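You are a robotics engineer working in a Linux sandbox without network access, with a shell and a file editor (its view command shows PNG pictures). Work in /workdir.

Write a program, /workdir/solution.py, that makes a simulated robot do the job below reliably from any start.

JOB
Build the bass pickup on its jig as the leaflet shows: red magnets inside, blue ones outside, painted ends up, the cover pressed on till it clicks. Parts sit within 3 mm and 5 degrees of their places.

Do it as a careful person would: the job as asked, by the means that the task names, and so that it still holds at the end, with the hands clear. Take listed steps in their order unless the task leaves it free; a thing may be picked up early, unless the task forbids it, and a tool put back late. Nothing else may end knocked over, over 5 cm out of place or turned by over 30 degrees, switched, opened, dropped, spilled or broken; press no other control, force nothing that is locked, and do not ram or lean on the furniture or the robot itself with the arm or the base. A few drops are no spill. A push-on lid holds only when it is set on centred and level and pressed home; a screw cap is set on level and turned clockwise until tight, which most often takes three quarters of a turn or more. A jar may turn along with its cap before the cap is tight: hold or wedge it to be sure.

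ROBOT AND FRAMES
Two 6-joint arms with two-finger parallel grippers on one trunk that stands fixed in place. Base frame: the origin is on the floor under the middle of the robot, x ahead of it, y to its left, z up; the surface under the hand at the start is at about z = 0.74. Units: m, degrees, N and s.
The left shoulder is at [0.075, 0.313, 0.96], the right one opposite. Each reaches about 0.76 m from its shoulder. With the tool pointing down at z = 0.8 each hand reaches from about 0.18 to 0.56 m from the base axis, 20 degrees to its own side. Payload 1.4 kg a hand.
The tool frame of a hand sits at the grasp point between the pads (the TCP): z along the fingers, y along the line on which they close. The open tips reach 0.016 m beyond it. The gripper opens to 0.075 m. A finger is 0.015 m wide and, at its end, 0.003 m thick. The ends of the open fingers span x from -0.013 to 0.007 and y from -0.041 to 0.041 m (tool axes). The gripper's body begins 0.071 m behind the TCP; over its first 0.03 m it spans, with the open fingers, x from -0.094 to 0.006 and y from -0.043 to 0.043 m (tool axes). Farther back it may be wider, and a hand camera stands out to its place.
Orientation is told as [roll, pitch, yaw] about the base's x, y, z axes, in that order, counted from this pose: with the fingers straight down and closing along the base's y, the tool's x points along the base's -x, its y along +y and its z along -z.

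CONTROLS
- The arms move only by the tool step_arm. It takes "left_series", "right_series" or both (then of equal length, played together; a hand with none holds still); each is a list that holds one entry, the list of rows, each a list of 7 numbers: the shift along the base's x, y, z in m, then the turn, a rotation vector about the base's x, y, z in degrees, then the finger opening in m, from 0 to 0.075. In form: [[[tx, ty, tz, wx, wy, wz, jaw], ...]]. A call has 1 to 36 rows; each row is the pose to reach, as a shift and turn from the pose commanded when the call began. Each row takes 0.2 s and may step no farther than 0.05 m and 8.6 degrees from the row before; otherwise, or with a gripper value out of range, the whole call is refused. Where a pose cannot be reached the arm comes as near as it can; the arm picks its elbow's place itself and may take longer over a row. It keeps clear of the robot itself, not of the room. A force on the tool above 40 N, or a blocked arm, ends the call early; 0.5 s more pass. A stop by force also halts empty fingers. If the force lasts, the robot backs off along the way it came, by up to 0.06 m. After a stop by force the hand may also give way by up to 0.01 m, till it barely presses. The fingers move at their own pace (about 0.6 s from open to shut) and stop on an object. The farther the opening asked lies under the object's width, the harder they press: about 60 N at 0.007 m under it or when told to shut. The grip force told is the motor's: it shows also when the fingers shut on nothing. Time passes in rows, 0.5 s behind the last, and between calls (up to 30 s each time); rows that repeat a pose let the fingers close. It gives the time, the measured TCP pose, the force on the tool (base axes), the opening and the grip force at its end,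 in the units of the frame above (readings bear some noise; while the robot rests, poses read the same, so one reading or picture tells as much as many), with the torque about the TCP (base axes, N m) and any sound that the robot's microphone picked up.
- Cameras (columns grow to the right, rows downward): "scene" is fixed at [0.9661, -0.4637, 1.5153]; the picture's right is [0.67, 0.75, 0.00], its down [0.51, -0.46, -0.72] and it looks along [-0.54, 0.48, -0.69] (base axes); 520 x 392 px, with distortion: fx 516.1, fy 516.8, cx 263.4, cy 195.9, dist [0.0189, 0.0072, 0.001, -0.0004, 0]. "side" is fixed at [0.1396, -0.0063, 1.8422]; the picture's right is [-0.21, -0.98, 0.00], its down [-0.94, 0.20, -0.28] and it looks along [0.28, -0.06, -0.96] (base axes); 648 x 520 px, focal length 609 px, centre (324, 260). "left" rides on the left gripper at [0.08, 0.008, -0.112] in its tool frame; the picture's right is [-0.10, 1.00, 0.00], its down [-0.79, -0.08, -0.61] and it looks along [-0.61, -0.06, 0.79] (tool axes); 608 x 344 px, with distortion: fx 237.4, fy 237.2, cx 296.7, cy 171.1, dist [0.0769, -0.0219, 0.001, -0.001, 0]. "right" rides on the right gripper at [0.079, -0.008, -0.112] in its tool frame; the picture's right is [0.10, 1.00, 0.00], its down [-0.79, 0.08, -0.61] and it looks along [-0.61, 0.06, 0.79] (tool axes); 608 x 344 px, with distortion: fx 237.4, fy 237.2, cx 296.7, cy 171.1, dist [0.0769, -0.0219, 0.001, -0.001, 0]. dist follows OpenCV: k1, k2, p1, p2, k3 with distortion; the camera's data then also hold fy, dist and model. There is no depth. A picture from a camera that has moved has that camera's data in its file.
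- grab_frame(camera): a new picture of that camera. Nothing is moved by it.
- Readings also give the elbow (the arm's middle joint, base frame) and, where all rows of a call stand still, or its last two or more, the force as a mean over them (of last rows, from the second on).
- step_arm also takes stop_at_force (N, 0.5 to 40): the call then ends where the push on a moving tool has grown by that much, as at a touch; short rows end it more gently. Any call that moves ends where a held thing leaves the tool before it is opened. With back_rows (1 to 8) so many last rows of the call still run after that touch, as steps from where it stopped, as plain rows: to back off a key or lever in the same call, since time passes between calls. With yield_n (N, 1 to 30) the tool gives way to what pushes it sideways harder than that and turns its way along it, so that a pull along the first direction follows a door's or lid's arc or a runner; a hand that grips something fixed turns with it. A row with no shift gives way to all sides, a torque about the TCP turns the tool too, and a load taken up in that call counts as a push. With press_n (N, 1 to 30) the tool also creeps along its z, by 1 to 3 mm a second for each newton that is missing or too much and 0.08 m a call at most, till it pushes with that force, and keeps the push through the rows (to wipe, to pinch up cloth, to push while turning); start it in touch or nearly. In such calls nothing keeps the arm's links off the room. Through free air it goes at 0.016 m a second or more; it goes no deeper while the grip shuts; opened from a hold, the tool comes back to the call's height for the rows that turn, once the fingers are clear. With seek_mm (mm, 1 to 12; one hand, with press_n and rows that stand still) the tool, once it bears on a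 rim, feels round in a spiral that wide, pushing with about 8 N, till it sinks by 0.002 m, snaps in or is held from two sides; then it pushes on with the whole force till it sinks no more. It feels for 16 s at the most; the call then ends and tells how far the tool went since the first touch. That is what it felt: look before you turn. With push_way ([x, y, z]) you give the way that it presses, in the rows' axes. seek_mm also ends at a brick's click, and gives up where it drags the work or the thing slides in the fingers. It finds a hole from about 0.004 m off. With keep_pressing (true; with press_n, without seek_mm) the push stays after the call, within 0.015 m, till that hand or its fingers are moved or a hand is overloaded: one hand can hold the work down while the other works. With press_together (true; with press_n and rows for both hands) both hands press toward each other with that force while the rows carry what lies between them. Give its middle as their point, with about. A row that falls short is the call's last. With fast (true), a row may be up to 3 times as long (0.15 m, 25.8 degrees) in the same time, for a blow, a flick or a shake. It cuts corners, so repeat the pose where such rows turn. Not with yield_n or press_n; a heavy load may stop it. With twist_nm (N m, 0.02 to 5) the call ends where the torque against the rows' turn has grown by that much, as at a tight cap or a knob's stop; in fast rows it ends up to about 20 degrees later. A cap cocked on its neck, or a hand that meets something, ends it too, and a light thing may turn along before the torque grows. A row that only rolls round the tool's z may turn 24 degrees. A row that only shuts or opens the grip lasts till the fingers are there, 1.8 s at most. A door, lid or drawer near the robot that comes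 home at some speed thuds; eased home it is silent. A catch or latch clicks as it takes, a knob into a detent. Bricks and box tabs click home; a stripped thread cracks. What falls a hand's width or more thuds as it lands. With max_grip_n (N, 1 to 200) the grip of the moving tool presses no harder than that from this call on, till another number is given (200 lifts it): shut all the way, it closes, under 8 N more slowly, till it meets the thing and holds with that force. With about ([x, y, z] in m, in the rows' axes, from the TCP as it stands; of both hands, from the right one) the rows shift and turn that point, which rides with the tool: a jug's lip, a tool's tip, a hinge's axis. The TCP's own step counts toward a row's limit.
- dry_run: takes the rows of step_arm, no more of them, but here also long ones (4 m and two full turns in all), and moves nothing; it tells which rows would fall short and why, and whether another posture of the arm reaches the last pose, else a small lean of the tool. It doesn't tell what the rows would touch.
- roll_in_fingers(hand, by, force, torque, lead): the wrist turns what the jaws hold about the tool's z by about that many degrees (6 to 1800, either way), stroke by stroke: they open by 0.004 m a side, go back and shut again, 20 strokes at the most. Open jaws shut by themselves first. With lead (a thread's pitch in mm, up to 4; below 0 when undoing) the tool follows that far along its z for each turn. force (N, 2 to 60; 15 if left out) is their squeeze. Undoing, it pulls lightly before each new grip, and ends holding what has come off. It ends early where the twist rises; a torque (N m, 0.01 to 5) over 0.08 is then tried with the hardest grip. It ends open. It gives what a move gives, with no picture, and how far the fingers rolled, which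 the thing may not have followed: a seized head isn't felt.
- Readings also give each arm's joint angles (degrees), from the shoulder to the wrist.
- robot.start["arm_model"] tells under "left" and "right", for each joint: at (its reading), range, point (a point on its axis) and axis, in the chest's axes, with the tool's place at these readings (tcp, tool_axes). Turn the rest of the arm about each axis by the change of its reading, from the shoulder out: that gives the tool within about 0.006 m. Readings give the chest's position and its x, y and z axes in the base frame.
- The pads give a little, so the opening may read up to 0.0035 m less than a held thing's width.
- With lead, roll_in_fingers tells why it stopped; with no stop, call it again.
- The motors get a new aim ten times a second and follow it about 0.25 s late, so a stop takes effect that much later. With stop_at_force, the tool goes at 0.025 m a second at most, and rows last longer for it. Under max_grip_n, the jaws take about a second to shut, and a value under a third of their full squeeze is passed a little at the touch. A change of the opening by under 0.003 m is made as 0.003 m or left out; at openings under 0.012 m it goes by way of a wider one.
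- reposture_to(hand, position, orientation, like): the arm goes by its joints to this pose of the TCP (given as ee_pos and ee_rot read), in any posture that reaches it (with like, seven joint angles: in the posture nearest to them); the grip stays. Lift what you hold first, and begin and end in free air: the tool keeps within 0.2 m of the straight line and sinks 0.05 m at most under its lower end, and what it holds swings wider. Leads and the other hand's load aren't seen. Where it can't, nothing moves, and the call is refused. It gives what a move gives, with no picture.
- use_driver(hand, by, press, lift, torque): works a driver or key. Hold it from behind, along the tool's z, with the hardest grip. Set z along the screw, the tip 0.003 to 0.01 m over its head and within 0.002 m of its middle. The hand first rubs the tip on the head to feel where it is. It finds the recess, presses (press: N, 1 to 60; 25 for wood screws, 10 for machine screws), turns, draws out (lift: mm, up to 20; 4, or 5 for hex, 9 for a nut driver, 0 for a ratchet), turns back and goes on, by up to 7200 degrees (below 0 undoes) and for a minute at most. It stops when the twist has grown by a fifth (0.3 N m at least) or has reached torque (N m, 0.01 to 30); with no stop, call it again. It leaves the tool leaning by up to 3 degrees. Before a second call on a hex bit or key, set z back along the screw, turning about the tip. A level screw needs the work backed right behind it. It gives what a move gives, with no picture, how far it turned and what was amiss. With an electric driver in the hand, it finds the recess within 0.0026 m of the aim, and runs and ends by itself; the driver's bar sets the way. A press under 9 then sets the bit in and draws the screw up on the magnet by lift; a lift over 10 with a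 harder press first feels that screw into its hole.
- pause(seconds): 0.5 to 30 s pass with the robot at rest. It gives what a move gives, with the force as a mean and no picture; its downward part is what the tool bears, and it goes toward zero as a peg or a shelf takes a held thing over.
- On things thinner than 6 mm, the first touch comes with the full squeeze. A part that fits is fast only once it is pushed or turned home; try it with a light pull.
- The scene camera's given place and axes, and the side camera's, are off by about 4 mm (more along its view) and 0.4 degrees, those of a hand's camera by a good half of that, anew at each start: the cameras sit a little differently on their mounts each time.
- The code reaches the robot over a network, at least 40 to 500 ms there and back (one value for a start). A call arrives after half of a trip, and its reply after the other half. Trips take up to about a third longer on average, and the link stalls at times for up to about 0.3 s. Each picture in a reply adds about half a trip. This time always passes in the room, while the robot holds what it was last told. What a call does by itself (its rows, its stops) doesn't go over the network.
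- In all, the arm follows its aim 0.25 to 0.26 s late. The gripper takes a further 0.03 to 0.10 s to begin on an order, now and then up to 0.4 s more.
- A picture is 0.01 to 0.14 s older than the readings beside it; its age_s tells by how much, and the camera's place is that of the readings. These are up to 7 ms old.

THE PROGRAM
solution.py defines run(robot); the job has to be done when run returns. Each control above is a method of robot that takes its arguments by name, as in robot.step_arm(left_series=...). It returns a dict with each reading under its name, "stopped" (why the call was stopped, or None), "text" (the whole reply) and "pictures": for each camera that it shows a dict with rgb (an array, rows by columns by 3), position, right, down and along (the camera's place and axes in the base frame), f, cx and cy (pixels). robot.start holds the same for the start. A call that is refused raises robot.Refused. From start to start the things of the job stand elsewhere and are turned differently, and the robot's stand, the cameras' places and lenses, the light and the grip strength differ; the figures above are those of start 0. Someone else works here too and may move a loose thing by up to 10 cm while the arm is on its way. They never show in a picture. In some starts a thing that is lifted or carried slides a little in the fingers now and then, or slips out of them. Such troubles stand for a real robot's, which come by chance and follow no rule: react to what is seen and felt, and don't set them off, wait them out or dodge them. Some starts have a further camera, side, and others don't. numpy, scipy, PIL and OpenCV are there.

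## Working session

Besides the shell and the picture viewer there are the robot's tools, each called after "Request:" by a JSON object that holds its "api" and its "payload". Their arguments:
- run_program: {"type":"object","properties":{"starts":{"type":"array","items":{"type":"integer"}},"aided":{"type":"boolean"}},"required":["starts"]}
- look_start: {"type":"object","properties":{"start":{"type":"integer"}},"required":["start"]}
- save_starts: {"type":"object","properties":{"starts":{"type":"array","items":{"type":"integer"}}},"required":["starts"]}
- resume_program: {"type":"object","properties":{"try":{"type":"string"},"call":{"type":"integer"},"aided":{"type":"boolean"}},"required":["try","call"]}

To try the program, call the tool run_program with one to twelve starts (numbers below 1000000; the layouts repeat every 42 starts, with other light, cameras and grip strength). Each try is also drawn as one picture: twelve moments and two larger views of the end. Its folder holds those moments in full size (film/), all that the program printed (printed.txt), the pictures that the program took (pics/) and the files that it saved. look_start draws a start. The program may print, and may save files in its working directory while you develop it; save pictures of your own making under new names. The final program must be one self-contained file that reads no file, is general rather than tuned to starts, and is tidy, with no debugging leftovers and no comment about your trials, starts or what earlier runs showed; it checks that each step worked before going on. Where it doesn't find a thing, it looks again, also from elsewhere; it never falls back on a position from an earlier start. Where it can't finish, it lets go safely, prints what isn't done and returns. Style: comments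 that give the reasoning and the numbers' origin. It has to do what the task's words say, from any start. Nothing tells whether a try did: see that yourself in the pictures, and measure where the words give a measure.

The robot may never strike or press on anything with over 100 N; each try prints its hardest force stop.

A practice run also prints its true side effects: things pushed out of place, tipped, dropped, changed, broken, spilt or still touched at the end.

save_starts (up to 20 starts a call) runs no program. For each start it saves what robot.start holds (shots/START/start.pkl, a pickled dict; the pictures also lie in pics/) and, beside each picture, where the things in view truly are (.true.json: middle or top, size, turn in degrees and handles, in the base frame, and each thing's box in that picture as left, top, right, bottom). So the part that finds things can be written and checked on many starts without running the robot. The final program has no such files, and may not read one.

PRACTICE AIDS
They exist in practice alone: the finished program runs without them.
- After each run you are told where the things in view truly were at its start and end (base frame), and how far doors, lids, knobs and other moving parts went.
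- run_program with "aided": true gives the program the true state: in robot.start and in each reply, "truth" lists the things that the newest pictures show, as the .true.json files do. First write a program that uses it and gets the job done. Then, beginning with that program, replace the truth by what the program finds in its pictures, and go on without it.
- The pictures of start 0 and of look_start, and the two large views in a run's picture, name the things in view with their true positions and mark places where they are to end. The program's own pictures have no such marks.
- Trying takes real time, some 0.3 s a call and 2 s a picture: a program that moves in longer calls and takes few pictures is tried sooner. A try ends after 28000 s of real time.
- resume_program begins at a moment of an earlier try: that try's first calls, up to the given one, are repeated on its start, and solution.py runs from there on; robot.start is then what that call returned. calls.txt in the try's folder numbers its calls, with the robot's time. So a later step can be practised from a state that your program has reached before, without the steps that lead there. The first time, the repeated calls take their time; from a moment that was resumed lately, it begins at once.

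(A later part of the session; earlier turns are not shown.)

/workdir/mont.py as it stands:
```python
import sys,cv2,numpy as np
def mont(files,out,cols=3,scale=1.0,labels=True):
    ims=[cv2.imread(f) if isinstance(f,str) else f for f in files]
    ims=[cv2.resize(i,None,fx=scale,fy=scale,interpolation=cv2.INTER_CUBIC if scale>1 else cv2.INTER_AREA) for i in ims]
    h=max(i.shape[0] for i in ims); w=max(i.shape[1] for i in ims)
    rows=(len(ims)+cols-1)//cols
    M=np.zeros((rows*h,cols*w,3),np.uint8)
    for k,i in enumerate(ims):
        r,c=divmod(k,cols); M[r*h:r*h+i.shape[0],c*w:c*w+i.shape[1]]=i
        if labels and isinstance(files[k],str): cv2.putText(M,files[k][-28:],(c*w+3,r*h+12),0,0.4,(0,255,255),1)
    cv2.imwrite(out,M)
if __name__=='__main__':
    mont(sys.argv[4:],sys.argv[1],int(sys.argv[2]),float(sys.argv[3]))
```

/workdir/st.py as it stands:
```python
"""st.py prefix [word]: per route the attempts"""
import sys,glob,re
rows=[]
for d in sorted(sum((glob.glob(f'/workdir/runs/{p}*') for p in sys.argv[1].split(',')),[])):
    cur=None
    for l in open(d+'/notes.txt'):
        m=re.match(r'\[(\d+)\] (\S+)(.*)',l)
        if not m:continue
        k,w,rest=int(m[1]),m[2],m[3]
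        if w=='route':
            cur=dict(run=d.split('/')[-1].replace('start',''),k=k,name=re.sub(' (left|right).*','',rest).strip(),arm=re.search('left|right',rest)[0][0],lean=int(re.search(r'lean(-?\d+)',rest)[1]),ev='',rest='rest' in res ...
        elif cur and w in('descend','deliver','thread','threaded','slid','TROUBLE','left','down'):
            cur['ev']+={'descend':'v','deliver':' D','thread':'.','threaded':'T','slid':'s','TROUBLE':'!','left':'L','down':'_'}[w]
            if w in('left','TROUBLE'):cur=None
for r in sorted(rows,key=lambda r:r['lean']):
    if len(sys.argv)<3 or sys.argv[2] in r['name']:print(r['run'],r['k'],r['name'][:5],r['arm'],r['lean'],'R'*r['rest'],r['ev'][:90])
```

```bash
cd /workdir && cat src/5_plan.py && cat devwrap.py && cat ed.py && cat build.sh
```

```text
# ---------------------------------------------------------------- choosing how to hold a part

LEANS = np.arange(-52, 53, 4) * DEG
NEVER = 1e6                         # the cost of what can't be done
DETOUR = 5.0                        # the cost of setting a part down on the way
PLAY_TO_TAKE = 12.0                 # opening beyond a part's width: twice the arm's worst scatter a side
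PLAY_TO_LEAVE = 5.0                 # just clear of it, as the pads spring back


def is_magnet(shape):
    return shape.size[0] == shape.size[1]


def symmetries(shape):
    """The turns about its upright axis that leave a part as it is."""
    return rigid(turn=np.outer(np.arange(0, 360, 15 if is_magnet(shape) else 180) * DEG, UP))


def grasps(shape):
    """The tool's poses in the part's axes (leans x kinds) and the cost of each. The fingers
    close across the part. A magnet's axis should run through the pads, well up from their ends.
    Plates are best held a little toward the camera, which then sees past their near end, and thin
    ones with the fingertips below their underside."""
    height = shape.size[2]
    if is_magnet(shape):        # height on the axis, the depth behind the fingertips that meets it, cost
        kinds = [(height - 6, 4.5, 0.0), (height - 4, 4.5, 0.7), (height - 7, 2, 1.5), (height - 7, 0, 3.0)]
        poses = [[tool_pose((0, 0, z), 0, lean) @ rigid(depth * UP - FINGERTIP) for z, depth, _ in kinds] for lean in LEANS]
    else:                       # place along and across the plate, height of the fingertips' lower corner, cost
        levels = [(0, height - 11, 0.0), (0, height - 7, 1.0)]
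        if height < 6:          # one that is propped on an edge is met by the lower finger first, lest it slip off
            levels = [(0, -2, 0.0), (0, 0.4, 0.8), (-2.5, 1.3, 3.0), (2.5, 1.3, 3.0), (-2.5, 2.6, 5.0), (2.5, 2.6, 5.0)]
        kinds = [(x, y, z, cost + more) for x, cost in ((-10, 0), (-18, 0.4), (-2, 0.5), (8, 1.5), (-27, 2.5), (20, 4)) for y, z, more in levels]
        poses = [[tool_pose((x, y, z + 7.5 * abs(np.sin(lean))), 0, lean) @ rigid(-FINGERTIP) for x, y, z, _ in kinds] for lean in LEANS]
    return np.array(poses), np.array(kinds)[:, -1] + (LEANS[:, None] / (20 * DEG)) ** 2 * (1 + (height < 6))


def effort(bench, arm, tools, gap, part):
    """The cost of coming down to each pose with the fingers that far apart: NEVER if it is out
    of reach or the hand would touch anything but the part, and more the nearer either is."""
    shape, tools = tools.shape[:-2], tools.reshape(-1, 4, 4)
    costs, hand = np.full(len(tools), NEVER), hand_spheres(gap)
    q, room = arm.joints(tools)
    open_ = np.flatnonzero(room > 1.5)
    if len(open_):
        open_ = open_[bench.clearance(arm.spheres(q[open_], hand), part) > -0.1]
    if len(open_):
        room = np.minimum(room[open_], arm.joints(drawn_back(tools[open_], 35), q[open_])[1] + 1)
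        spheres, up = arm.spheres(q[open_], hand), (drawn_back(tools[open_], 1) - tools[open_])[:, None, :, 3]
        spare = np.min([bench.clearance(spheres + rise * up, part) for rise in (4, 14, 30)], 0)
        cost = (np.maximum(12 - room, 0) / 5) ** 2 + np.maximum(3.5 - spare, 0) ** 2 / 2
        costs[open_] = np.where((room > 1.5) & (spare > 0), cost, NEVER)
    return costs.reshape(shape)


class Seat:
    """Where a part of a colour goes, relative to the thing that bears it. entry: how far above
    that it meets the pins or the bore that guide it; 0 for a place on the table."""

    def __init__(self, colour, base, offset, entry=0.0):
        self.colour, self.base, self.offset, self.entry = colour, base, offset, entry

    @property
    def pose(self):
        return self.base.pose @ self.offset

    @property
    def drop(self):
        """How high over its seat the part is let go. One that is guided slides the last few mm,
        which keeps the fingers off what lies under it and off the magnets beside it."""
        return (5.5 if self.colour in UPRIGHT_MAGNET else 3) if self.entry else 0.5

    def offset_of(self, pose, shape):
        """How far a part in that pose is beside and above the seat, and how far it is turned."""
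        offs = to_twist(inv(self.pose @ symmetries(shape)) @ pose)
        off = offs[np.abs(offs[:, 5]).argmin()]
        return norm(off[:2]), off[2], norm(off[3:5] if is_magnet(shape) else off[3:])


class Route:
    """One pick and place: the arm, the part's pose as it is taken (one of its symmetries), the
    tool's pose in those axes, and the seat."""

    def __init__(self, cost, arm, part, turn, grasp, seat):
        self.cost, self.arm, self.part, self.turn, self.grasp, self.seat = cost, arm, part, turn, grasp, seat

    @property
    def tool(self):
        return self.part.pose @ self.turn @ self.grasp


def resting_seats(bench, part):
    """Free places on the table between the robot and the jig, where both hands reach."""
    places = np.array([(x, y, TABLE) for x in range(310, 480, 20) for y in range(-160, 161, 20)], float)
    spare = bench.clearance(np.c_[places + 5 * UP, np.zeros(len(places))][:, None], part, table=0)
    costs = norm(places[:, :2] - (400, 0), axis=1) - 2 * np.minimum(spare, 90)
    costs[spare < min(part.shape.size[0] / 2 + 20, spare.max())] = NEVER
    seats = []
    for _ in range(3):
        if costs.min() < NEVER:
            place = places[costs.argmin()]
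            costs[norm(places - place, axis=1) < 70] = NEVER
            yaws = [0] if is_magnet(part.shape) else np.arange(0, 180, 45) * DEG
            seats += [Seat(part.shape.colour, bench.jig, inv(bench.jig.pose) @ flat(*place, yaw)) for yaw in yaws]
    return seats


def plan(bench, arms, parts, seats, chance):
    """The cheapest way to bring one of the parts to a seat of its colour. Where no grasp suits
    both ends, the route ends on the table, from where the part can be taken anew or by the other
    hand. chance(shape) gives random costs, so that a route that failed isn't simply repeated."""
    def costs(arm, part, pose, play):       # symmetries x leans x kinds
        tools = (pose @ symmetries(part.shape))[:, None, None] @ grasps(part.shape)[0]
        return effort(bench, arm, tools, part.shape.size[1] + play, part)

    def best(arm, part, total, seat):
        turn, lean, kind = np.unravel_index(total.argmin(), total.shape)
        return Route(total.min(), arm, part, symmetries(part.shape)[turn], grasps(part.shape)[0][lean, kind], seat)

    takes, puts, routes = {}, {}, []
    for part in parts:
        for arm in arms:
            take = costs(arm, part, part.pose, PLAY_TO_TAKE) + grasps(part.shape)[1]
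            takes[arm, part] = take + chance(take.shape)
            for seat in seats:
                if seat.colour == part.shape.colour:
                    if (arm, seat) not in puts:
                        puts[arm, seat] = costs(arm, part, lifted(seat.pose, seat.drop), PLAY_TO_LEAVE).min(0)
                    routes.append(best(arm, part, takes[arm, part] + puts[arm, seat], seat))
    if min(route.cost for route in routes) > 2 * DETOUR:
        part = min(takes, key=lambda pair: takes[pair].min())[1]
        for rest in resting_seats(bench, part):
            there = {arm: costs(arm, part, rest.pose, PLAY_TO_TAKE).min(0) for arm in arms}
            onward = min((there[arm] + grasps(part.shape)[1] + put).min() for (arm, seat), put in puts.items() if seat.colour == rest.colour)
            # Setting down goes with any grasp of a lean if it goes with the highest.
            routes += [best(arm, part, takes[arm, part] + there[arm].min(1, keepdims=True) + onward + DETOUR, rest) for arm in arms]
    return min(routes, key=lambda route: route.cost)


# ================================================================ development wrapper
import pickle as _pickle, time as _time, traceback as _tb, os as _os
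np.set_printoptions(precision=2, suppress=True, linewidth=170, floatmode="fixed")
_STATE = {"calls": 0, "log": [], "shots": 0}
DRAW = True


def note(*items):
    out = []
    for i in items:
        if isinstance(i, np.ndarray) and i.shape == (6,) and not (items[-1] is i and items[0] == "thread"):
            i = i / [1, 1, 1, DEG, DEG, DEG]
        out.append(f"{i:.2f}" if isinstance(i, float) else str(i))
    print(f"[{_STATE['calls']}]", *out, flush=True, file=_STATE.get("out"))


def describe(r):
    T = r.tool
    return (f"{r.arm.name} c{r.cost:.1f} lean{np.arcsin(-r.grasp[0, 2]) / DEG:.0f} x{point(r.grasp, FINGERTIP)[0]:.0f} "
            f"z{point(r.grasp, FINGERTIP)[2]:.1f} yaw{np.arctan2(-T[0, 1], T[1, 1]) / DEG:.0f}" + ("" if r.seat.entry else f" ->rest {r.seat.pose[:2, 3].round()}"))


def _pack(reply):
    reply = dict(reply)
    reply["pictures"] = {c: dict(p, rgb=cv2.imencode(".png", p["rgb"])[1]) for c, p in (reply.get("pictures") or {}).items()}
    return reply


class _Logged:
    def __init__(self, robot):
        self.robot, self.start, self.Refused = robot, robot.start, robot.Refused
        _STATE["log"].append(("start", {}, _pack(robot.start)))

    def __getattr__(self, name):
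        def call(**kw):
            reply = getattr(self.robot, name)(**kw)
            _STATE["calls"] += 1
            _STATE["log"].append((name, kw, _pack(reply)))
            if reply.get("stopped") or any(w in reply["text"] for w in ("click", "thud", "crack", "sound", "heard", "out of reach")):
                note("!!", reply.get("stopped"), "|", [l[:200] for l in reply["text"].split("\n") if not l.startswith(("left_", "right_", "chest", "t:", "stopped")) and "joints allow" not in l])
            return reply
        return call


_fit, _polish = View.fit, View.polish


def _logged_fit(self, shape, expected, covariance, blockers=()):
    fit = _fit(self, shape, expected, covariance, blockers)
    fit.swell = getattr(self, "swell", 0)
    self.__dict__.setdefault("fits", []).append((shape, fit, blockers))
    return fit


View.fit = _logged_fit


def note_swell(view, shape, swell):
    view.swell = swell


def note_fit(view, shape, fit):
    view.__dict__.setdefault("fits", []).append((shape, fit, ()))


_look = Arm.look


def _draw(view):
    k = 2
    im = cv2.resize(np.ascontiguousarray(np.clip(view.image, 0, 255).astype(np.uint8)[..., ::-1]), None, fx=k, fy=k, interpolation=cv2.INTER_CUBIC)
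    row = 0
    for shape, fit, blockers in getattr(view, "fits", [])[-12:]:
        if fit.seen > 0:
            c = (0, 255, 0) if fit.good else (0, 0, 255)
            for p in view.outline(shape, fit.pose, blockers)[1]:
                cv2.circle(im, tuple(np.round(((p + .5) * k - .5) * 16).astype(int)), 14, c, -1, cv2.LINE_AA, 4)
            row += 1
            cv2.putText(im, f"{shape.colour} e{fit.edges:.2f} c{fit.colour:.2f} s{fit.seen:.2f} z{fit.surprise:.0f}", (4, 18 * row), 0, 0.55, c, 1, cv2.LINE_AA)
    _os.makedirs("fits", exist_ok=True)
    cv2.imwrite(f"fits/{view.call:03d}.jpg", im, [cv2.IMWRITE_JPEG_QUALITY, 88])


def _logged_look(self):
    if DRAW and _STATE.get("view") is not None:
        _draw(_STATE["view"])
    view = _look(self)
    view.call, _STATE["view"] = _STATE["calls"], view
    return view


Arm.look = _logged_look
_run = run


def run(robot):
    t0 = _time.process_time()
    _out = open("notes.txt", "w") if not _STATE.get("replay") else None
    _STATE["out"] = _out
    try:
        _run(_Logged(robot))
    except Exception:
        print(_tb.format_exc()[-400:])
    finally:
        if DRAW and _STATE.get("view") is not None:
            _draw(_STATE["view"])
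        if not _STATE.get("replay"):
            _pickle.dump(_STATE["log"], open("log.pkl", "wb"))
        print(f"cpu {_time.process_time() - t0:.0f} s, calls {_STATE['calls']}, t {_STATE['log'][-1][2].get('t')}")
def sub(f,a,b):
    f=f if '/' in f or f.startswith('dev') else [x for x in __import__('glob').glob('/workdir/src/*') if x.split('/')[-1].startswith(f+'_')][0]
    s=open(f).read(); assert s.count(a)==1,(f,a[:60],s.count(a)); open(f,'w').write(s.replace(a,b))
def between(f,a,b,new):
    """replaces from the start of a up to (not including) b; b=None: to the end"""
    f=f if '/' in f or f.startswith('dev') else [x for x in __import__('glob').glob('/workdir/src/*') if x.split('/')[-1].startswith(f+'_')][0]
    s=open(f).read(); assert s.count(a)==1,(f,a[:60],s.count(a)); i=s.index(a); j=len(s) if b is None else s.index(b,i+1); open(f,'w').write(s[:i]+new+s[j:])
#!/bin/bash
# build.sh [final]: concatenates the pieces into solution.py (with the logging wrapper unless final)
cd /workdir
if [ "$1" = final ]; then cat src/[0-9]*.py | grep -v -E '^ *note(_fit|_swell)?\(' > solution.py; else cat src/[0-9]*.py devwrap.py > solution.py; fi
python3 -m py_compile solution.py && wc -l solution.py
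```

```bash
cd /workdir && cat src/6_job.py
```

```text
# ---------------------------------------------------------------- the job

MOVED_A_LITTLE = spread(6, 6, 1, 2, 2, 6)
JUST_GRIPPED = spread(1.2, 1.2, 1.2, 0.7, 2.5, 0.5)     # the pads leave a plate free to turn about y only
MAGNET_GRIPPED = spread(0.5, 0.3, 0.5, 0.4, 0.6, 0.01)  # pictures tell little of its depth and tilt
SLIPPED = spread(5, 1, 5, 1, 8, 1)
JUST_LEFT = spread(1.2, 1.2, 3, 2.5, 2.5, 1.5)
MAGNET_LEFT = spread(0.5, 0.5, 3, 1, 1, 0.01)
GRIP = 45.0                         # N
AIMS = [(0, 0), (0, 0), (0.8, 0), (-0.8, 0), (0, 0.6), (0, -0.6), (0, 0)]     # beside the guides, try by try
TROUBLES = 10                       # so many setbacks are put up with

# Places from which the table is looked over, in rounds: back from the jig, across to the hand's
# own side, height, and yaw toward the other side.
LOOKOUTS = ([(110, 90, 890, 0), (110, 220, 890, 0), (110, 330, 890, 0)],
            [(200, 360, 880, 0), (200, 190, 880, 0), (200, 30, 880, 0)],
            [(70, 10, 860, 30), (60, 160, 860, 40), (50, 290, 860, 40), (70, 420, 870, 40)])


class Builder:
    """Carries the job out, one part after the other."""

    def __init__(self, robot):
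        self.bench = bench = Bench()
        self.arms = [Arm(robot, name, bench.belief) for name in ("left", "right")]
        self.parked = set(self.arms)
        self.random, self.setbacks = np.random.default_rng(0), 0        # setbacks at the present step
        self.seated = {}            # seat: the part that has been seen to sit in it
        baseplate, coil = bench.plates[:2]
        # The leaflet's steps. The baseplate rests on a pad 1.1 mm over the jig. Guides: the jig's
        # pins, the baseplate's pins, the coil's bores, the red magnets, the top plate's rim.
        self.steps = {
            "baseplate": [Seat("brass", bench.jig, flat(0, 0, 16.1), 11)],
            "coil": [Seat("copper", baseplate, flat(0, 0, 5), 10)],
            "magnets": [Seat(colour, coil, flat(x, 0, 0), 14) for x, colour in zip(BORES, ("blue", "red", "red", "blue"))],
            "top plate": [Seat("black", coil, flat(0, 0, 14), 12)],
            "cover": [Seat("cream", baseplate, flat(0, 0, 5), 18)],
        }

    # -- getting about

    def travel(self, arm, goal):
        """Takes the hand to a pose by way of the air over the parts. The way is made higher, and
        drawn back from the leaflet, until it passes everything with room to spare."""
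        if arm in self.parked:
            for other in self.arms:
                self.park(other)
            self.parked.discard(arm)
        arm.settle_command()
        start, body, ways = arm.pose(), arm.body(), []
        for back, height in ((0, 0), (0, 790), (0, 815), (0, 850), (50, 850), (110, 880), (170, 910)):
            out, over = (rigid((-back, 0, max(0, height - (apply(pose, body[:, :3])[:, 2] - body[:, 3]).min()))) @ pose
                         for pose in (start, goal))
            up, down = arm.line(start, out), arm.line(over, goal)
            path = np.vstack([arm.q, up, np.linspace(up[-1], down[0], 40), down])
            spare = self.bench.clearance(arm.spheres(path, body))
            # Far from its ends the way needs more room, as the arm trails its aim at speed.
            to_ends = np.min([norm((arm.pose(path) - pose)[:, :3, 3], axis=1) for pose in (start, goal)], 0)
            wanted = np.minimum(min(spare[0], spare[-1], 8) - 1 + to_ends / 6, 22)
            ways.append(((spare - wanted).min(), path[1:]))
            if ways[-1][0] >= 0:
                break
        self.must(arm, arm.follow(max(ways, key=lambda way: way[0])[1]))

    def park(self, arm):
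        if arm not in self.parked:
            self.travel(arm, tool_pose((260, 400 * arm.side, 940)))
            self.parked.add(arm)

    @staticmethod
    def must(arm, done):
        if arm.load and arm.gap < arm.load.shape.size[1] - 5:
            raise Trouble(f"the {arm.load.name} slipped out of the fingers")
        if not done:
            raise Trouble(f"the {arm.name} arm stopped short: {arm.reply['stopped'] or 'out of reach'}")

    # -- looking

    def survey(self):
        """Looks over the table with both hands and finds all loose parts anew, from more places
        as long as something is missing."""
        bench, views = self.bench, []
        for part in bench.boards + bench.plates + bench.magnets:
            if part not in self.seated.values():
                bench.forget(part)
        try:
            for lookouts in LOOKOUTS:
                for arm in sorted(self.arms, key=self.parked.__contains__):
                    for back, across, height, yaw in lookouts:
                        x, y = (520, 0) if bench.jig.pose is None else bench.jig.pose[:2, 3]
                        self.travel(arm, tool_pose((x - back, y + arm.side * across, height), -arm.side * yaw * DEG))
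                        views.append(arm.look())
                        bench.sight_jig(views[-1])
                if bench.jig.pose is not None:
                    bench.find_slabs(views)
                    if bench.leaflet is None:
                        bench.find_leaflet(views)
                    bench.find_magnets(views)
                    note("survey", *[f"\n  {t.name} {t.pose[:3, 3].round(1)} {yaw_of(t.pose) / DEG:.0f} {tilt_of(t.pose) / DEG:.0f}" for t in bench.known()])
                    if all(part.pose is not None for part in bench.plates + bench.magnets):
                        return
        finally:
            for view in views:
                bench.belief.drop(view)

    def look(self, arm, part=None, slack=np.zeros((6, 6))):
        """Takes a picture and measures the part in the hand, the things near it and, last, the
        given part, whose fit is returned."""
        bench, view = self.bench, arm.look()
        try:
            if arm.load:
                self.measure_load(arm, view)
            for thing in bench.known():
                if thing is not part and norm((thing.pose - arm.pose())[:2, 3]) < thing.shape.size[0] / 2 + 70:
                    bench.measure(view, thing)
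            if part:
                fit = bench.measure(view, part)
                return fit if fit.good or not slack.any() else bench.measure(view, part, slack=slack)
        finally:
            bench.belief.drop(view)

    def measure_load(self, arm, view):
        """The part is taken to lie as it was gripped, unless it fits much better as if it had
        slid. The fingers often shade it, so its colour doesn't count here."""
        shape = arm.load.shape
        expected, doubt = inv(arm.mount) @ arm.gripped, MAGNET_GRIPPED if is_magnet(shape) else JUST_GRIPPED
        bores = [(seat.base.shape, inv(view.pose) @ seat.base.pose) for seat in self.open_seats()[:1] if is_magnet(shape)]
        fit = view.polish(shape, inv(arm.mount) @ arm.hold, expected, doubt, bores)
        if fit.edges < 0.8:
            fit = max(fit, view.fit(shape, expected, doubt, bores), key=lambda fit: fit.edges)
        if fit.edges < 0.6:
            slid = view.fit(shape, expected, SLIPPED, bores)
            if slid.edges > max(fit.edges + 0.3, 0.7):
                fit = slid
        if fit.edges < 0.5 and not is_magnet(shape):
            raise Trouble(f"the {arm.load.name} is not seen in the hand")
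        note_fit(view, shape, fit)
        arm.hold, view.held = arm.mount @ fit.pose, [(shape, fit.pose)]
        moved = to_twist(inv(expected) @ fit.pose)
        if moved @ np.linalg.solve(doubt, moved) > 12 and fit.edges > 0.7:
            note("slid", moved)
            arm.gripped = arm.hold

    # -- taking a part

    def take(self, route):
        bench, arm, part = self.bench, route.arm, route.part
        _, width, height = part.shape.size
        arm.opening, arm.snapped = width + PLAY_TO_TAKE, False
        self.travel(arm, drawn_back(route.tool, 60))
        if not self.look(arm, part, MOVED_A_LITTLE).good:
            raise Trouble(f"the {part.name} is not where it was")
        self.descend(arm, part, route.turn @ route.grasp, min(height, 12) + 10, (-2.5, 0.6) if height < 6 else (-2, 1.6),
                     1.8 if is_magnet(part.shape) else 4, 3)
        short = apply(inv(part.pose) @ arm.pose(), TIP_CORNERS)[:, 2].min()
        if height < 6 and short > 0.5:      # nearly shut, the fingers get lower beside a propped plate
            arm.opening = width + 3
            self.must(arm, arm.slide_to(lifted(arm.pose(), -short), free=False))
        hold = inv(arm.pose()) @ part.pose @ route.turn
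        self.must(arm, arm.grip(0, max_grip_n=GRIP))
        note("gap", arm.gap)
        if not width - 4 < arm.gap < width + 1.5:
            raise Trouble(f"the fingers did not close on the {part.name}")
        # The pads centre the part and square it with themselves.
        hold[:3, :3] = rigid(turn=np.cross(hold[:3, 1], (0, 1, 0)))[:3, :3] @ hold[:3, :3]
        hold[1, 3] = 0
        arm.load, arm.hold, arm.gripped = part, hold, hold
        part.shape = HELD_MAGNET.get(part.shape.colour, part.shape)
        bench.forget(part)
        self.must(arm, arm.slide_to(lifted(arm.pose(), 30)))
        self.look(arm)
        note("hold", to_twist(inv(hold) @ arm.hold))

    def descend(self, arm, part, tool, rise, heights, along, across):
        """Brings the empty hand down by rise to a pose in the part's axes: to between two heights
        from it, and within so much along and across the fingers. What a descent misses is
        allowed for in the next."""
        (low, high), allowance = heights, np.zeros(3)
        up = (drawn_back(part.pose @ tool, 1) - part.pose @ tool)[:3, 3]
        middle = (low + high) / 2 * up
        for attempt in range(7):
            self.must(arm, arm.slide_to(drawn_back(part.pose @ tool, rise)))
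            if not self.look(arm, part, MOVED_A_LITTLE).good and attempt:
                raise Trouble(f"the {part.name} is not where it was")
            self.must(arm, arm.slide_to(rigid(allowance + middle) @ part.pose @ tool, free=low + high > -1))
            self.look(arm, part)
            error, closing = point(arm.pose(), FINGERTIP) - point(part.pose @ tool, FINGERTIP), arm.pose()[:3, 1]
            note("descend", part.name, error, error @ closing)
            if (low - 0.25 * attempt < error @ up < high + 0.15 * attempt and abs(error @ closing) < across
                    and abs(error @ np.cross(closing, up)) < along + 0.2 * attempt):
                return
            allowance -= 0.5 * np.clip(error - middle, -4, 4)
        raise Trouble(f"the fingers do not get down to the {part.name}")

    # -- setting it down

    def way_down(self, arm, seat):
        """The least cost of bringing the held part to a seat, the part's turn there, and how high
        it is let go: higher than planned if it lies deeper in the hand than planned."""
        shape = arm.load.shape
        drops = seat.drop + np.arange(4 if seat.entry else 2)
        tools = np.array([lifted(seat.pose, drop) @ symmetries(shape) @ inv(arm.hold) for drop in drops])
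        costs = effort(self.bench, arm, tools, shape.size[1] + PLAY_TO_LEAVE, None) + 1.5 * (drops[:, None] - seat.drop)
        drop, turn = np.unravel_index(costs.argmin(), costs.shape)
        return costs.min(), symmetries(shape)[turn], drops[drop]

    def deliver(self, arm, seat):
        bench, part = self.bench, arm.load
        for attempt in range(7):
            cost, turn, drop = self.way_down(arm, seat)
            note("deliver", cost, drop)
            if cost >= NEVER:
                raise Trouble(f"the {part.name} lies so in the hand that it can't be put down")
            self.travel(arm, lifted(seat.pose, seat.entry + 26) @ turn @ inv(arm.hold))
            self.look(arm)
            if (not seat.entry or self.thread(arm, seat, turn, attempt)) and self.lower(arm, seat, turn, drop):
                break
            self.must(arm, arm.slide_to(lifted(arm.pose(), 16), free=False))
        else:
            raise Trouble(f"the {part.name} does not go down")
        pose = arm.pose() @ arm.hold
        pose = seat.pose @ turn if seat.entry else flat(*pose[:2, 3], TABLE, yaw_of(pose))
        self.let_go(arm)
        bench.put(part, pose, MAGNET_LEFT if is_magnet(part.shape) else JUST_LEFT, seat.base)
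        if not self.look(arm, part, MOVED_A_LITTLE * (not seat.entry)).good:
            raise Trouble(f"the {part.name} is not where it was left")
        note("left", part.name, *seat.offset_of(part.pose, part.shape))

    def lower(self, arm, seat, turn, drop):
        """Takes the held part down to where it is let go, with a light push if it rubs."""
        above = seat.offset_of(arm.pose() @ arm.hold, arm.load.shape)[1]
        for force in (0, 4):
            if above < drop + (1.5 if seat.entry else 0.5):
                return True
            if force:
                self.must(arm, arm.push(arm.hold[:3, 3], force if seat.entry else 1))
            else:
                self.must(arm, arm.slide_to(lifted(seat.pose, drop - 1.5) @ turn @ inv(arm.hold), pace=4, free=False))
            self.look(arm)
            above = seat.offset_of(arm.pose() @ arm.hold, arm.load.shape)[1]
            note("down", *seat.offset_of(arm.pose() @ arm.hold, arm.load.shape))
        return above < (seat.entry - 5 if seat.entry else 2.5)

    def let_go(self, arm):
        """Opens just clear of what is between the fingers, rises, and then opens wide."""
        if arm.load:
            arm.load.shape = UPRIGHT_MAGNET.get(arm.load.shape.colour, arm.load.shape)
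        arm.load = None
        self.must(arm, arm.grip(max(arm.opening, arm.gap + PLAY_TO_LEAVE + 1)))
        self.must(arm, arm.slide_to(lifted(arm.pose(), 30)))
        self.must(arm, arm.grip(75))

    def thread(self, arm, seat, turn, attempt):
        """Brings the held part from over its guides onto them. Moves of the whole arm scatter by
        more than the lead-ins catch. So the wrist alone lines the part up, allowing for the arc
        on which the shoulder alone then lowers it. If it stays on top, it is pushed and wiggled."""
        shape = arm.load.shape
        reach = 0 if is_magnet(shape) else shape.size[0] / 2 - 6
        moving = [1, 3, 4, 5][:3 + (reach > 0)]
        steered = [0, 1, 2, 5][:len(moving)]
        entry = seat.offset @ turn @ flat(*AIMS[attempt], seat.entry)

        def measure():
            """The part's twist from the entry, the joints' turns to there, the wrist's share in mm."""
            self.look(arm)
            off = to_twist(inv(seat.base.pose @ entry) @ arm.pose() @ arm.hold)
            rates, change = arm.rates(arm.pose() @ arm.hold, arm.true()), np.zeros(6)
            wanted = -off
            wanted[2] = min(wanted[2] - 0.5, 0)
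            change[moving] = np.linalg.solve(rates[np.ix_(steered, moving)], wanted[steered])
            note("thread", off, change / DEG)
            return off, change, rates * change * WRIST

        self.must(arm, arm.slide_to(lifted(seat.base.pose @ entry, 4.5) @ inv(arm.hold)))
        for step in range(10):
            off, change, shares = measure()
            x, y, *_, yaw = shares.sum(1)
            if norm(off[3:5]) > 4 * DEG or reach * abs(off[4]) > 2:
                return False
            if np.hypot(x, abs(y) + reach * abs(yaw)) < 0.5 + 0.08 * step or off[2] - reach * abs(off[4]) < 0.3:
                break
            self.must(arm, arm.trim(change * (np.maximum(norm(shares[:2], axis=0), reach * abs(shares[5])) > 0.3)))
        for force in (0, 3, 6):
            if off[2] + reach * abs(off[4]) < -2.5 and norm(off[:2]) < 2:
                note("threaded")
                return True
            if off[2] < 1 and norm(off[:2]) > 2.5:
                return False
            if force:
                self.must(arm, arm.push(arm.hold[:3, 3], force, change * WRIST, wiggle=2))
            else:
                self.must(arm, arm.dip(change[1] + 0.6 * DEG))
            off, change, _ = measure()
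        return off[2] + reach * abs(off[4]) < -2.5 and norm(off[:2]) < 2

    def press(self, part, seat):
        """Presses on the middle of a part that is on its guides, with both fingertips and in
        steps of rising force, till it clicks."""
        bench, (_, width, height) = self.bench, part.shape.size
        corners = TIP_CORNERS[1 * (LEANS > 0)]          # the one that touches first
        tools = np.array([tool_pose((0, 0, height), 0, lean) @ rigid(-corner) for lean, corner in zip(LEANS, corners)])
        tools, gap = symmetries(part.shape)[:, None] @ tools, max(width - 13, 0)
        costs = np.array([effort(bench, arm, lifted(part.pose @ tools, 1), gap, part) + ((LEANS - 4 * DEG) / (15 * DEG)) ** 2 for arm in self.arms])
        which, turn, lean = np.unravel_index(costs.argmin(), costs.shape)
        arm, tool = self.arms[which], tools[turn, lean]
        note("press", arm.name, LEANS[lean] / DEG, costs.min())
        if costs.min() >= NEVER:
            raise Trouble(f"no hand can press on the {part.name}")
        arm.opening = gap
        self.travel(arm, lifted(part.pose @ tool, 40))
        self.look(arm, part)
        self.descend(arm, part, tool, 16, (-3, 0.6), 4, 2)
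        for force in (4, 10, 15, 20, 24, 28, 32, 35, 38) if part.shape is COVER else (4, 8):
            if not self.snapped:
                done = arm.push(corners[lean], force, wiggle=2 * (force < 9))
                note("pushed", force, arm.reply[arm.name + "_wrist_force"], arm.swell, point(inv(seat.pose) @ arm.pose(), corners[lean]))
                if not done:
                    break
        arm.settle_command()
        arm.ease()
        self.let_go(arm)
        bench.belief.loosen(part, JUST_LEFT)
        self.look(arm, part)
        note("pressed", *seat.offset_of(part.pose, part.shape))

    @property
    def snapped(self):
        return any(arm.snapped for arm in self.arms)

    # -- the whole job

    def open_seats(self):
        """The empty seats of the first step that isn't done."""
        for seats in self.steps.values():
            if any(seat not in self.seated for seat in seats):
                return [seat for seat in seats if seat not in self.seated]
        return []

    def advance(self, seats):
        """Does the next thing toward filling one of the seats."""
        bench = self.bench
        parts = [part for part in bench.plates + bench.magnets if part.pose is not None and part not in self.seated.values()
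                 and any(seat.colour == part.shape.colour for seat in seats)]
        if not parts:
            raise Trouble(f"the {seats[0].colour} part is not found")
        for part, seat in ((part, seat) for part in parts for seat in seats if seat.colour == part.shape.colour):
            beside, above, turned = seat.offset_of(part.pose, part.shape)
            if beside < 2 and above < seat.entry - 3 and turned < 8 * DEG:
                if part.shape is COVER:
                    if not self.snapped:
                        self.press(part, seat)
                    if not self.snapped:
                        raise Trouble("the cover does not click")
                elif above > (4 if is_magnet(part.shape) else 1.8):
                    self.press(part, seat)
                    if seat.offset_of(part.pose, part.shape)[1] > above - 1:
                        break
                    return
                self.seat(part, seat)
                return
        route = plan(bench, self.arms, parts, seats, lambda shape: self.random.random(shape) * 4 * self.setbacks)
        note("route", route.part.name, describe(route))
        if route.cost >= NEVER:
            raise Trouble(f"no hand gets at the {route.part.name}")
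        self.take(route)
        self.deliver(route.arm, route.seat)

    def seat(self, part, seat):
        """Notes that a part sits in its seat, which then tells its pose best."""
        poses = seat.pose @ symmetries(part.shape)
        self.bench.put(part, poses[norm(turn_of(inv(poses) @ part.pose), axis=1).argmin()], SEATED, seat.base)
        self.seated[seat], self.setbacks = part, 0

    def free_hands(self):
        """After a setback: a part that is still held is set down on the table."""
        for arm in self.arms:
            if arm not in self.parked and (arm.load or arm.opening < 75):
                arm.settle_command()
                if arm.load and arm.grip(0) and arm.gap > arm.load.shape.size[1] - 5:
                    self.must(arm, arm.slide_to(lifted(arm.pose(), 35)))
                    self.deliver(arm, min(resting_seats(self.bench, arm.load), key=lambda seat: self.way_down(arm, seat)[0]))
                else:
                    self.let_go(arm)

    def build(self):
        """Works through the steps. After a setback it frees the hands and looks everything over anew."""
        troubles, sure = 0, False
        while self.open_seats() and troubles < TROUBLES and self.setbacks < TROUBLES // 2:
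            try:
                if not sure:
                    self.free_hands()
                    self.survey()
                    sure = True
                self.advance(self.open_seats())
            except Trouble as trouble:
                print("Setback:", trouble)
                note("TROUBLE", trouble)
                troubles, self.setbacks, sure = troubles + 1, self.setbacks + 1, False

    def finish(self):
        """Leaves the hands empty and clear of the work, and tells how far the job has got."""
        for action in [self.free_hands] + [lambda arm=arm: self.park(arm) for arm in self.arms]:
            for _ in range(3):
                try:
                    action()
                    break
                except Trouble as trouble:
                    print("While clearing away:", trouble)
        undone = [name for name, seats in self.steps.items() if any(seat not in self.seated for seat in seats)]
        print("Not done: " + ", ".join(undone) if undone else "The pickup is built and its cover has clicked.")


def run(robot):
    builder = Builder(robot)
    try:
        builder.build()
    finally:
        builder.finish()
```

```bash
cd /workdir && cat nt.sh; python3 st.py 026 | cut -c1-200 | head -150
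```

```text
#!/bin/bash
# nt.sh run [from to] [all]: the notes of a run, briefly
f=runs/$1/notes.txt; a=${2:-0}; b=${3:-9999}
awk -v a=$a -v b=$b '/^\[/{n=substr($1,2)+0} n>=a&&n<=b' $f | if [ -z "$4" ]; then grep -v -E "thread |descend|^  |^\[[0-9]+\] (gap|hold|deliver|down|threaded|survey)"; else cat; fi | sed -E 's/np.float64//g; s/  +/ /g' | cut -c1-150
026_22 325 red m l -48  vv Ds..s.s.. D.s..... D.s....... D.s.. D.......T__ D......T__ D........T__!
026_3 88 coil r -48  vvvv!
026_11 190 coil r -44  v D....T_L
026_11 160 coil r -40  v D.......TL
026_14 213 top p r -40  v D.......TL
026_22 276 blue  l -40  v Ds....T!
026_3 15 basep l -40  vv D. D!
026_20 15 basep l -36  v D. D!
026_22 202 blue  l -36  v D...s.s. D..... D...... D.........L
026_9 191 top p l -36  v D...... D.... D...... D...T__L
026_11 318 blue  l -32  !
026_11 331 blue  l -32  !
026_22 173 red m l -32  v D.....Ts__L
026_9 15 basep l -32  v D.....TL
026_11 242 red m r -28  v D...T_L
026_11 265 red m r -28  v D.....T_L
026_22 137 red m l -28  v!
026_3 157 blue  r -28  vvvvvvv!
026_3 204 blue  r -28  vvvv D.........!
026_11 215 blue  r -24  vv D...T_L
026_14 242 cover r -24  vv D..... D...... D......T_L
026_22 493 red m l -24  vv D..... D........ D....s.. D....... D....... D......... D.......!
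026_3 271 blue  l -24  vvv D...s.s.s. D...... D...s. D!
026_36 178 blue  r -24  v D....s.T_L
026_5 15 basep l -24  v D.......TL
026_29 57 coil r -20  v D......TL
026_36 46 coil r -20  v D...... D......... D.....TL
026_36 205 top p l -20  v D.... D.... D.... D.....T_L
026_36 266 cover l -20  vv D....T_L
026_22 49 coil r -16 R vvv D_L
026_38 15 basep l -16  vvv D. D......TL
026_9 145 blue  r -16  vvvv D.... D....TL
026_9 258 cover r -16  vv D.....TL
026_9 41 coil r -12  v D.....TL
026_29 15 basep l -8  vvvvv D.....TL
026_4 52 basep r -8  !
026_14 15 basep r -4  vv D.....TL
026_14 45 coil r -4  v D.....TL
026_38 76 coil r -4  v D......TL
026_4 15 basep r -4  vvv D!
026_14 72 blue  r 0  vv D......T_L
026_14 106 red m r 0  v D.....T_L
026_14 135 red m r 0  vv D......TL
026_14 167 blue  r 0  v D...... D........TL
026_38 57 coil r 0  !
026_38 104 blue  r 0  vv D....T_L
026_38 133 red m r 0  v D....T_L
026_38 158 red m r 0  v D........T_L
026_4 72 basep r 0  v D. D......TL
026_4 105 coil r 0  v D....T_L
026_4 132 blue  r 0  v D..s..... D!
026_5 45 coil r 0  v D.......TL
026_5 75 red m r 0  vv D....T_L
026_5 104 red m r 0  v D....T_L
026_5 129 blue  r 0  v D.......T_L
026_9 68 blue  r 0  v D..T_L
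026_9 90 red m r 0  v D...T_L
026_29 86 blue  r 4  v D..s..s.....s. D!
026_36 109 blue  r 8  v D...TL
026_9 114 red m r 8  vv D......TL
026_22 15 basep l 12  v D.........TL
026_22 663 blue  l 12  !
026_36 130 red m r 12  v D..Ts_L
026_36 152 red m r 12  v D....T_L
026_22 676 red m l 16  v D......T__ D....T__ D.s..s. D...T__ D....T__!
026_22 75 coil l 20  vv!
026_11 28 basep l 24  v D!
026_11 64 basep l 24  v D. D!
026_11 134 basep l 24  vv D...TL
026_22 106 coil l 24  v D......TL
026_36 15 basep l 24  vv D....T_L
026_3 56 basep r 28  v D. D. D..T_L
026_11 292 blue  l 32  !
026_11 305 blue  l 32  !
026_11 344 blue  l 32  !
026_3 124 coil r 36  vvv D..T_L
026_38 192 blue  r 44  vv D......T__ D.....T__ D.....T__ D.......T__ D...T__ D.....T__ D....T__!
026_5 160 blue  r 44  vv!
026_5 217 blue  r 44  vv!
026_5 248 blue  r 44  vv!
026_5 279 blue  r 44  !
026_5 190 blue  r 48  v!
```

```bash
cd /workdir && cat t26.py; cat t29.py; cat replay.py; cat fc.py; cat mc.py
```

```text
"""offline planning over all layouts: t26.py [steps] [starts]"""
from dev import *
import dev
TR=pickle.load(open('truth.pkl','rb'))
def describe(r):
    T=r.tool;tip=point(r.grasp,FINGERTIP)
    return (f"{r.arm.name[0]}{min(r.cost,99):.1f} l{np.arcsin(-r.grasp[0,2])/DEG:.0f} x{tip[0]:.0f} z{tip[2]-7.5*abs(r.grasp[0,2]):.1f}"+(f" y{tip[1]:.0f}" if abs(tip[1])>.3 else "")+(f" r{np.arcsin(r.grasp[2,1])/DEG:.0f}" if abs(r.grasp[2,1])>.01 else "")+("" if r.seat.entry else " REST"))
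def setup(s):
    b=Builder(Fake(pickle.load(open(f'shots/{s}/start.pkl','rb'))));B=b.bench;P=TR[s]
    for t in [B.jig]+B.boards+B.plates:B.put(t,P[t.name].copy(),SEATED)
    M=list(P['magnets'])
    for m in B.magnets:
        k=[i for i,x in enumerate(M) if x[0]==m.shape.colour][0];c,ly,Q=M.pop(k);B.put(m,Q,SEATED)
        if ly:m.shape=LYING_MAGNET[c]
    x,y=P['jig'][:2,3]
    B.leaflet=Thing('l',Shape((150,440,320),None));B.leaflet.pose=rigid((x+90,y,TABLE),(0,26*DEG,0))@rigid((75,0,0))
    return b
def play(s,steps):
    b=setup(s);B=b.bench;out=[]
    for name,seats in b.steps.items():
        for _ in range(12):
            free=[x for x in seats if x not in b.seated]
            if not free:break
            parts=[p for p in B.plates+B.magnets if p not in b.seated.values() and any(x.colour==p.shape.colour for x in free)]
            if name[0:3] in steps:
                r=plan(B,b.arms,parts,free,lambda sh:0);out.append(f"{r.part.shape.colour[:3]} {describe(r)}")
                if not r.seat.entry and r.cost<NEVER:
                    r.part.shape=UPRIGHT_MAGNET.get(r.part.shape.colour,r.part.shape);B.put(r.part,r.seat.pose,SEATED);continue
                part=r.part
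            else:part=parts[0]
            seat=r.seat if name[0:3] in steps and r.seat.entry else [x for x in free if x.colour==part.shape.colour][0]
            part.shape=UPRIGHT_MAGNET.get(part.shape.colour,part.shape);part.pose=seat.pose;b.seat(part,seat)
    return out
if __name__=='__main__':
    steps=sys.argv[1];S=[int(a) for a in sys.argv[2:]] or range(42)
    for s in S:print(s,' | '.join(play(s,steps)),flush=True)
from t26 import *
for s in (3,2,20,22,0,9,14,27):
    b=setup(s);B=b.bench
    for name in('baseplate','coil'):
        p=[p for p in B.plates if p.name==name][0];p.pose=b.steps[name][0].pose;b.seat(p,b.steps[name][0])
    for p in B.plates[2:]+B.magnets:B.forget(p)
    print(s,B.jig.pose[:2,3],'leans',(LEANS/DEG)[3::2].round().astype(int))
    for seat in b.steps['magnets'][::3]:
        sh=UPRIGHT_MAGNET[seat.colour];T=(lifted(seat.pose,seat.drop)@symmetries(sh))[:,None]@grasps(sh)[0][:,0]
        for arm in b.arms:
            c=effort(B,arm,T,17,None);print('  ',arm.name[0],round(seat.pose[1,3]),' '.join(f'{x:4.1f}' if x<99 else '   -' for x in c.min(0)[3::2]))
"""replay(run): runs the run's own solution.py (or the present src) against its log, keeping all views"""
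import sys,glob,pickle,os,cv2
def replay(run,current=False,upto=10**9,quiet=True,hook=None,keep=()):
    d=sorted(glob.glob(f'/workdir/runs/{run}*'))[0];L=pickle.load(open(d+'/log.pkl','rb'));g={'__name__':'sol'}
    src=''.join(open(f).read() for f in sorted(glob.glob('/workdir/src/[0-9]*.py'))+['/workdir/devwrap.py']) if current else open(d+'/solution.py').read()
    exec(compile(src,'sol','exec'),g);g['DRAW']=False;g['_STATE']['replay']=True
    if quiet:g['print']=lambda *a,**k:None
    def unpack(r):
        r=dict(r);r['pictures']={c:dict(p,rgb=cv2.imdecode(p['rgb'],1)) for c,p in r['pictures'].items()};return r
    class End(BaseException):pass
    class R:
        start=unpack(L[0][2]);k=0;Refused=type('Refused',(Exception,),{})
        def __getattr__(s,n):
            def call(**kw):
                R.k+=1
                if R.k>=len(L) or R.k>upto or L[R.k][0]!=n:raise End()
                return unpack(L[R.k][2])
            return call
    V={};ol=g['Arm'].look
    def look(self):
        v=ol(self);v.arm=self
        if R.k in keep:V[R.k]=v
        return v
    g['Arm'].look=look
    oi=g['Builder'].__init__
    def init(self,r):g['builder']=self;oi(self,r)
    g['Builder'].__init__=init
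    if hook:hook(g)
    try:g['run'](R())
    except End:pass
    g['V']=V;g['L']=L;g['k']=R.k
    return g
"""fc.py run cols zoom call:x0,y0,x1,y1 ... -> v/m.png (crops of the annotated pictures; box in raw pixels)"""
import sys,glob,cv2
from mont import mont
d=sorted(glob.glob(f'/workdir/runs/{sys.argv[1]}*'))[0];ims=[];z=float(sys.argv[3]);box=None
for a in sys.argv[4:]:
    k=a.split(':')[0];box=list(map(int,a.split(':')[1].split(','))) if ':' in a else box
    k=str(min(int(f[-7:-4]) for f in glob.glob(d+'/fits/*') if int(f[-7:-4])>=int(k)));im=cv2.imread(f'{d}/fits/{int(k):03d}.jpg')
    if box:im=im[2*box[1]:2*box[3],2*box[0]:2*box[2]]
    im=cv2.resize(im,None,fx=z/2,fy=z/2,interpolation=cv2.INTER_CUBIC if z>2 else cv2.INTER_AREA);cv2.putText(im,k,(2,im.shape[0]-4),0,.45,(0,255,255),1);ims.append(im)
mont(ims,'v/m.png',int(sys.argv[2]),1)
"""mc.py cols zoom box run:call,call,... -> v/m.png raw crops from several runs (a call that is no picture: the next picture)"""
import sys,glob,pickle,cv2,numpy as np
from mont import mont
z=float(sys.argv[2]);box=list(map(int,sys.argv[3].split(',')));ims=[]
for a in sys.argv[4:]:
    run,ks=a.split(':');L=pickle.load(open(sorted(glob.glob(f'/workdir/runs/{run}*'))[0]+'/log.pkl','rb'))
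    for k in map(int,ks.split(',')):
        while not L[k][2]['pictures']:k+=1
        im=cv2.imdecode(list(L[k][2]['pictures'].values())[0]['rgb'],1)[box[1]:box[3],box[0]:box[2],::-1]
        im=cv2.resize(np.ascontiguousarray(im),None,fx=z,fy=z,interpolation=cv2.INTER_CUBIC);cv2.putText(im,f'{run[-2:]}:{k}',(2,im.shape[0]-4),0,.45,(0,255,255),1);ims.append(im)
mont(ims,'v/m.png',int(sys.argv[1]),1)
```

```bash
cd /workdir && ./nt.sh 026_start20 0 80 a; echo; ./nt.sh 026_start3 80 215 a | head -120
```

```text
[15] survey 
 jig [570.10 49.50 740.00] -90 0 
 plate board [571.30 263.30 740.00] -90 0 
 magnet board [ 574.50 -166.30 740.00] -90 0 
 baseplate [491.10 349.90 750.00] -163 7 
 coil [ 532.50 -182.90 752.30] -6 0 
 top plate [577.80 260.50 756.70] 180 1 
 cover [577.30 190.60 749.60] 180 1 
 blue magnet [ 544.00 -143.80 745.00] 0 0 
 red magnet [496.70 -61.10 740.00] 0 0 
 red magnet [ 489.20 -126.80 740.00] 0 0 
 blue magnet [ 543.30 -230.80 745.00] 0 0
[15] route baseplate left c9.1 lean-36 x-18 z2.4 yaw16
[22] descend baseplate [-1.65 -0.15 -1.94] 0.40
[23] gap 41.40
[25] hold [-0.65 -0.14 -0.06 0.04 0.25 -0.26]
[25] deliver 2.89 3
[30] thread [ -1.00 -12.60 0.21 -3.01 -0.11 -0.10] [ 0.00 0.15 0.00 -2.94 0.88 -0.03]
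[31] deliver 1000000.00 3
[31] TROUBLE the baseplate lies so in the hand that it can't be put down
[33] deliver 1000000.00 0.50
[33] TROUBLE the baseplate lies so in the hand that it can't be put down
[35] deliver 1000000.00 0.50
[35] TROUBLE the baseplate lies so in the hand that it can't be put down
[37] deliver 1000000.00 0.50
[37] TROUBLE the baseplate lies so in the hand that it can't be put down
[39] deliver 1000000.00 0.50
[39] TROUBLE the baseplate lies so in the hand that it can't be put down
[41] deliver 1000000.00 0.50
[43] deliver 1000000.00 0.50
[45] deliver 1000000.00 0.50

[80] thread [-1.40 -3.69 0.99 -0.13 0.24 -0.01] [ 0.00 0.04 0.00 -0.76 1.03 -0.24]
[82] thread [-1.26 -0.14 -6.00 1.42 0.07 -0.58] [ 0.00 -0.12 0.00 0.15 0.54 -0.79]
[82] threaded
[84] down 0.92 0.19 0.02
[88] left baseplate 1.01 -0.40 0.01
[88] route coil right c6.4 lean-48 x-10 z8.6 yaw-24
[94] descend coil [7.20 1.57 5.58] 5.80
[98] descend coil [5.51 1.00 5.30] 5.27
[102] descend coil [5.92 0.19 7.20] 6.07
[106] descend coil [ 2.80 -1.46 8.01] 3.12
[108] TROUBLE the coil is not where it was
[124] survey 
 jig [566.60 5.30 739.90] -89 0 
 plate board [554.10 206.20 740.00] -86 0 
 magnet board [ 569.10 -210.20 740.00] -89 0 
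 baseplate [566.60 5.30 756.00] -89 0 
 coil [ 589.10 -301.50 751.40] -78 3 
 top plate [560.50 203.90 757.00] -176 2 
 cover [515.90 145.80 749.60] 176 0 
 blue magnet [ 538.60 -188.50 745.00] 0 0 
 red magnet [ 512.70 -117.80 740.00] 0 0 
 red magnet [ 474.00 -120.90 740.00] 0 0 
 blue magnet [ 474.10 -215.60 740.00] 0 0
[124] route coil right c6.4 lean36 x-2 z7.4 yaw102
[132] descend coil [-2.92 -1.47 -2.96] 3.09
[136] descend coil [1.76 4.68 2.85] -3.35
[140] descend coil [-2.25 1.18 -2.51] 1.74
[141] gap 29.40
[143] hold [-0.07 -0.02 0.46 0.25 0.02 0.22]
[143] deliver 1.10 3
[149] thread [ 0.23 -3.43 3.45 0.17 -0.48 -0.36] [ 0.00 0.47 0.00 -1.46 0.43 -0.58]
[151] thread [-0.39 -0.36 -5.25 2.30 0.05 -0.65] [ 0.00 -0.06 0.00 -0.13 0.29 -0.90]
[151] threaded
[153] down 0.31 0.57 0.01
[157] left coil 0.67 0.15 0.01
[157] route blue magnet right c2.0 lean-28 x2 z13.0 yaw0
[164] descend blue magnet [-12.65 -2.05 -0.77] -2.02
[168] descend blue magnet [-9.03 -1.81 -0.25] -1.76
[172] descend blue magnet [-3.69 0.03 -0.26] 0.05
[176] descend blue magnet [9.42 3.27 0.20] 3.28
[180] descend blue magnet [-3.72 -0.65 -0.06] -0.62
[184] descend blue magnet [9.15 2.42 0.17] 2.40
[188] descend blue magnet [7.46 1.79 1.15] 1.78
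[188] TROUBLE the fingers do not get down to the blue magnet
[204] survey 
 jig [566.20 5.40 739.90] -89 0 
 plate board [553.80 206.30 740.00] -86 0 
 magnet board [ 570.20 -209.90 739.90] -90 0 
 baseplate [566.10 5.90 756.10] -90 0 
 coil [566.10 5.90 761.10] -90 0 
 top plate [560.30 203.90 757.00] -176 3 
 cover [515.70 145.80 749.50] 176 0 
 blue magnet [ 540.00 -188.20 745.00] 0 0 
 red magnet [ 513.10 -118.10 740.00] 0 0 
 red magnet [ 473.60 -120.90 740.00] 0 0 
 blue magnet [ 473.50 -215.60 740.00] 0 0
[204] route blue magnet right c2.0 lean-28 x2 z13.0 yaw-15
[211] descend blue magnet [-2.54 0.53 -1.27] -0.14
[215] descend blue magnet [-3.16 0.44 -1.26] -0.38
```

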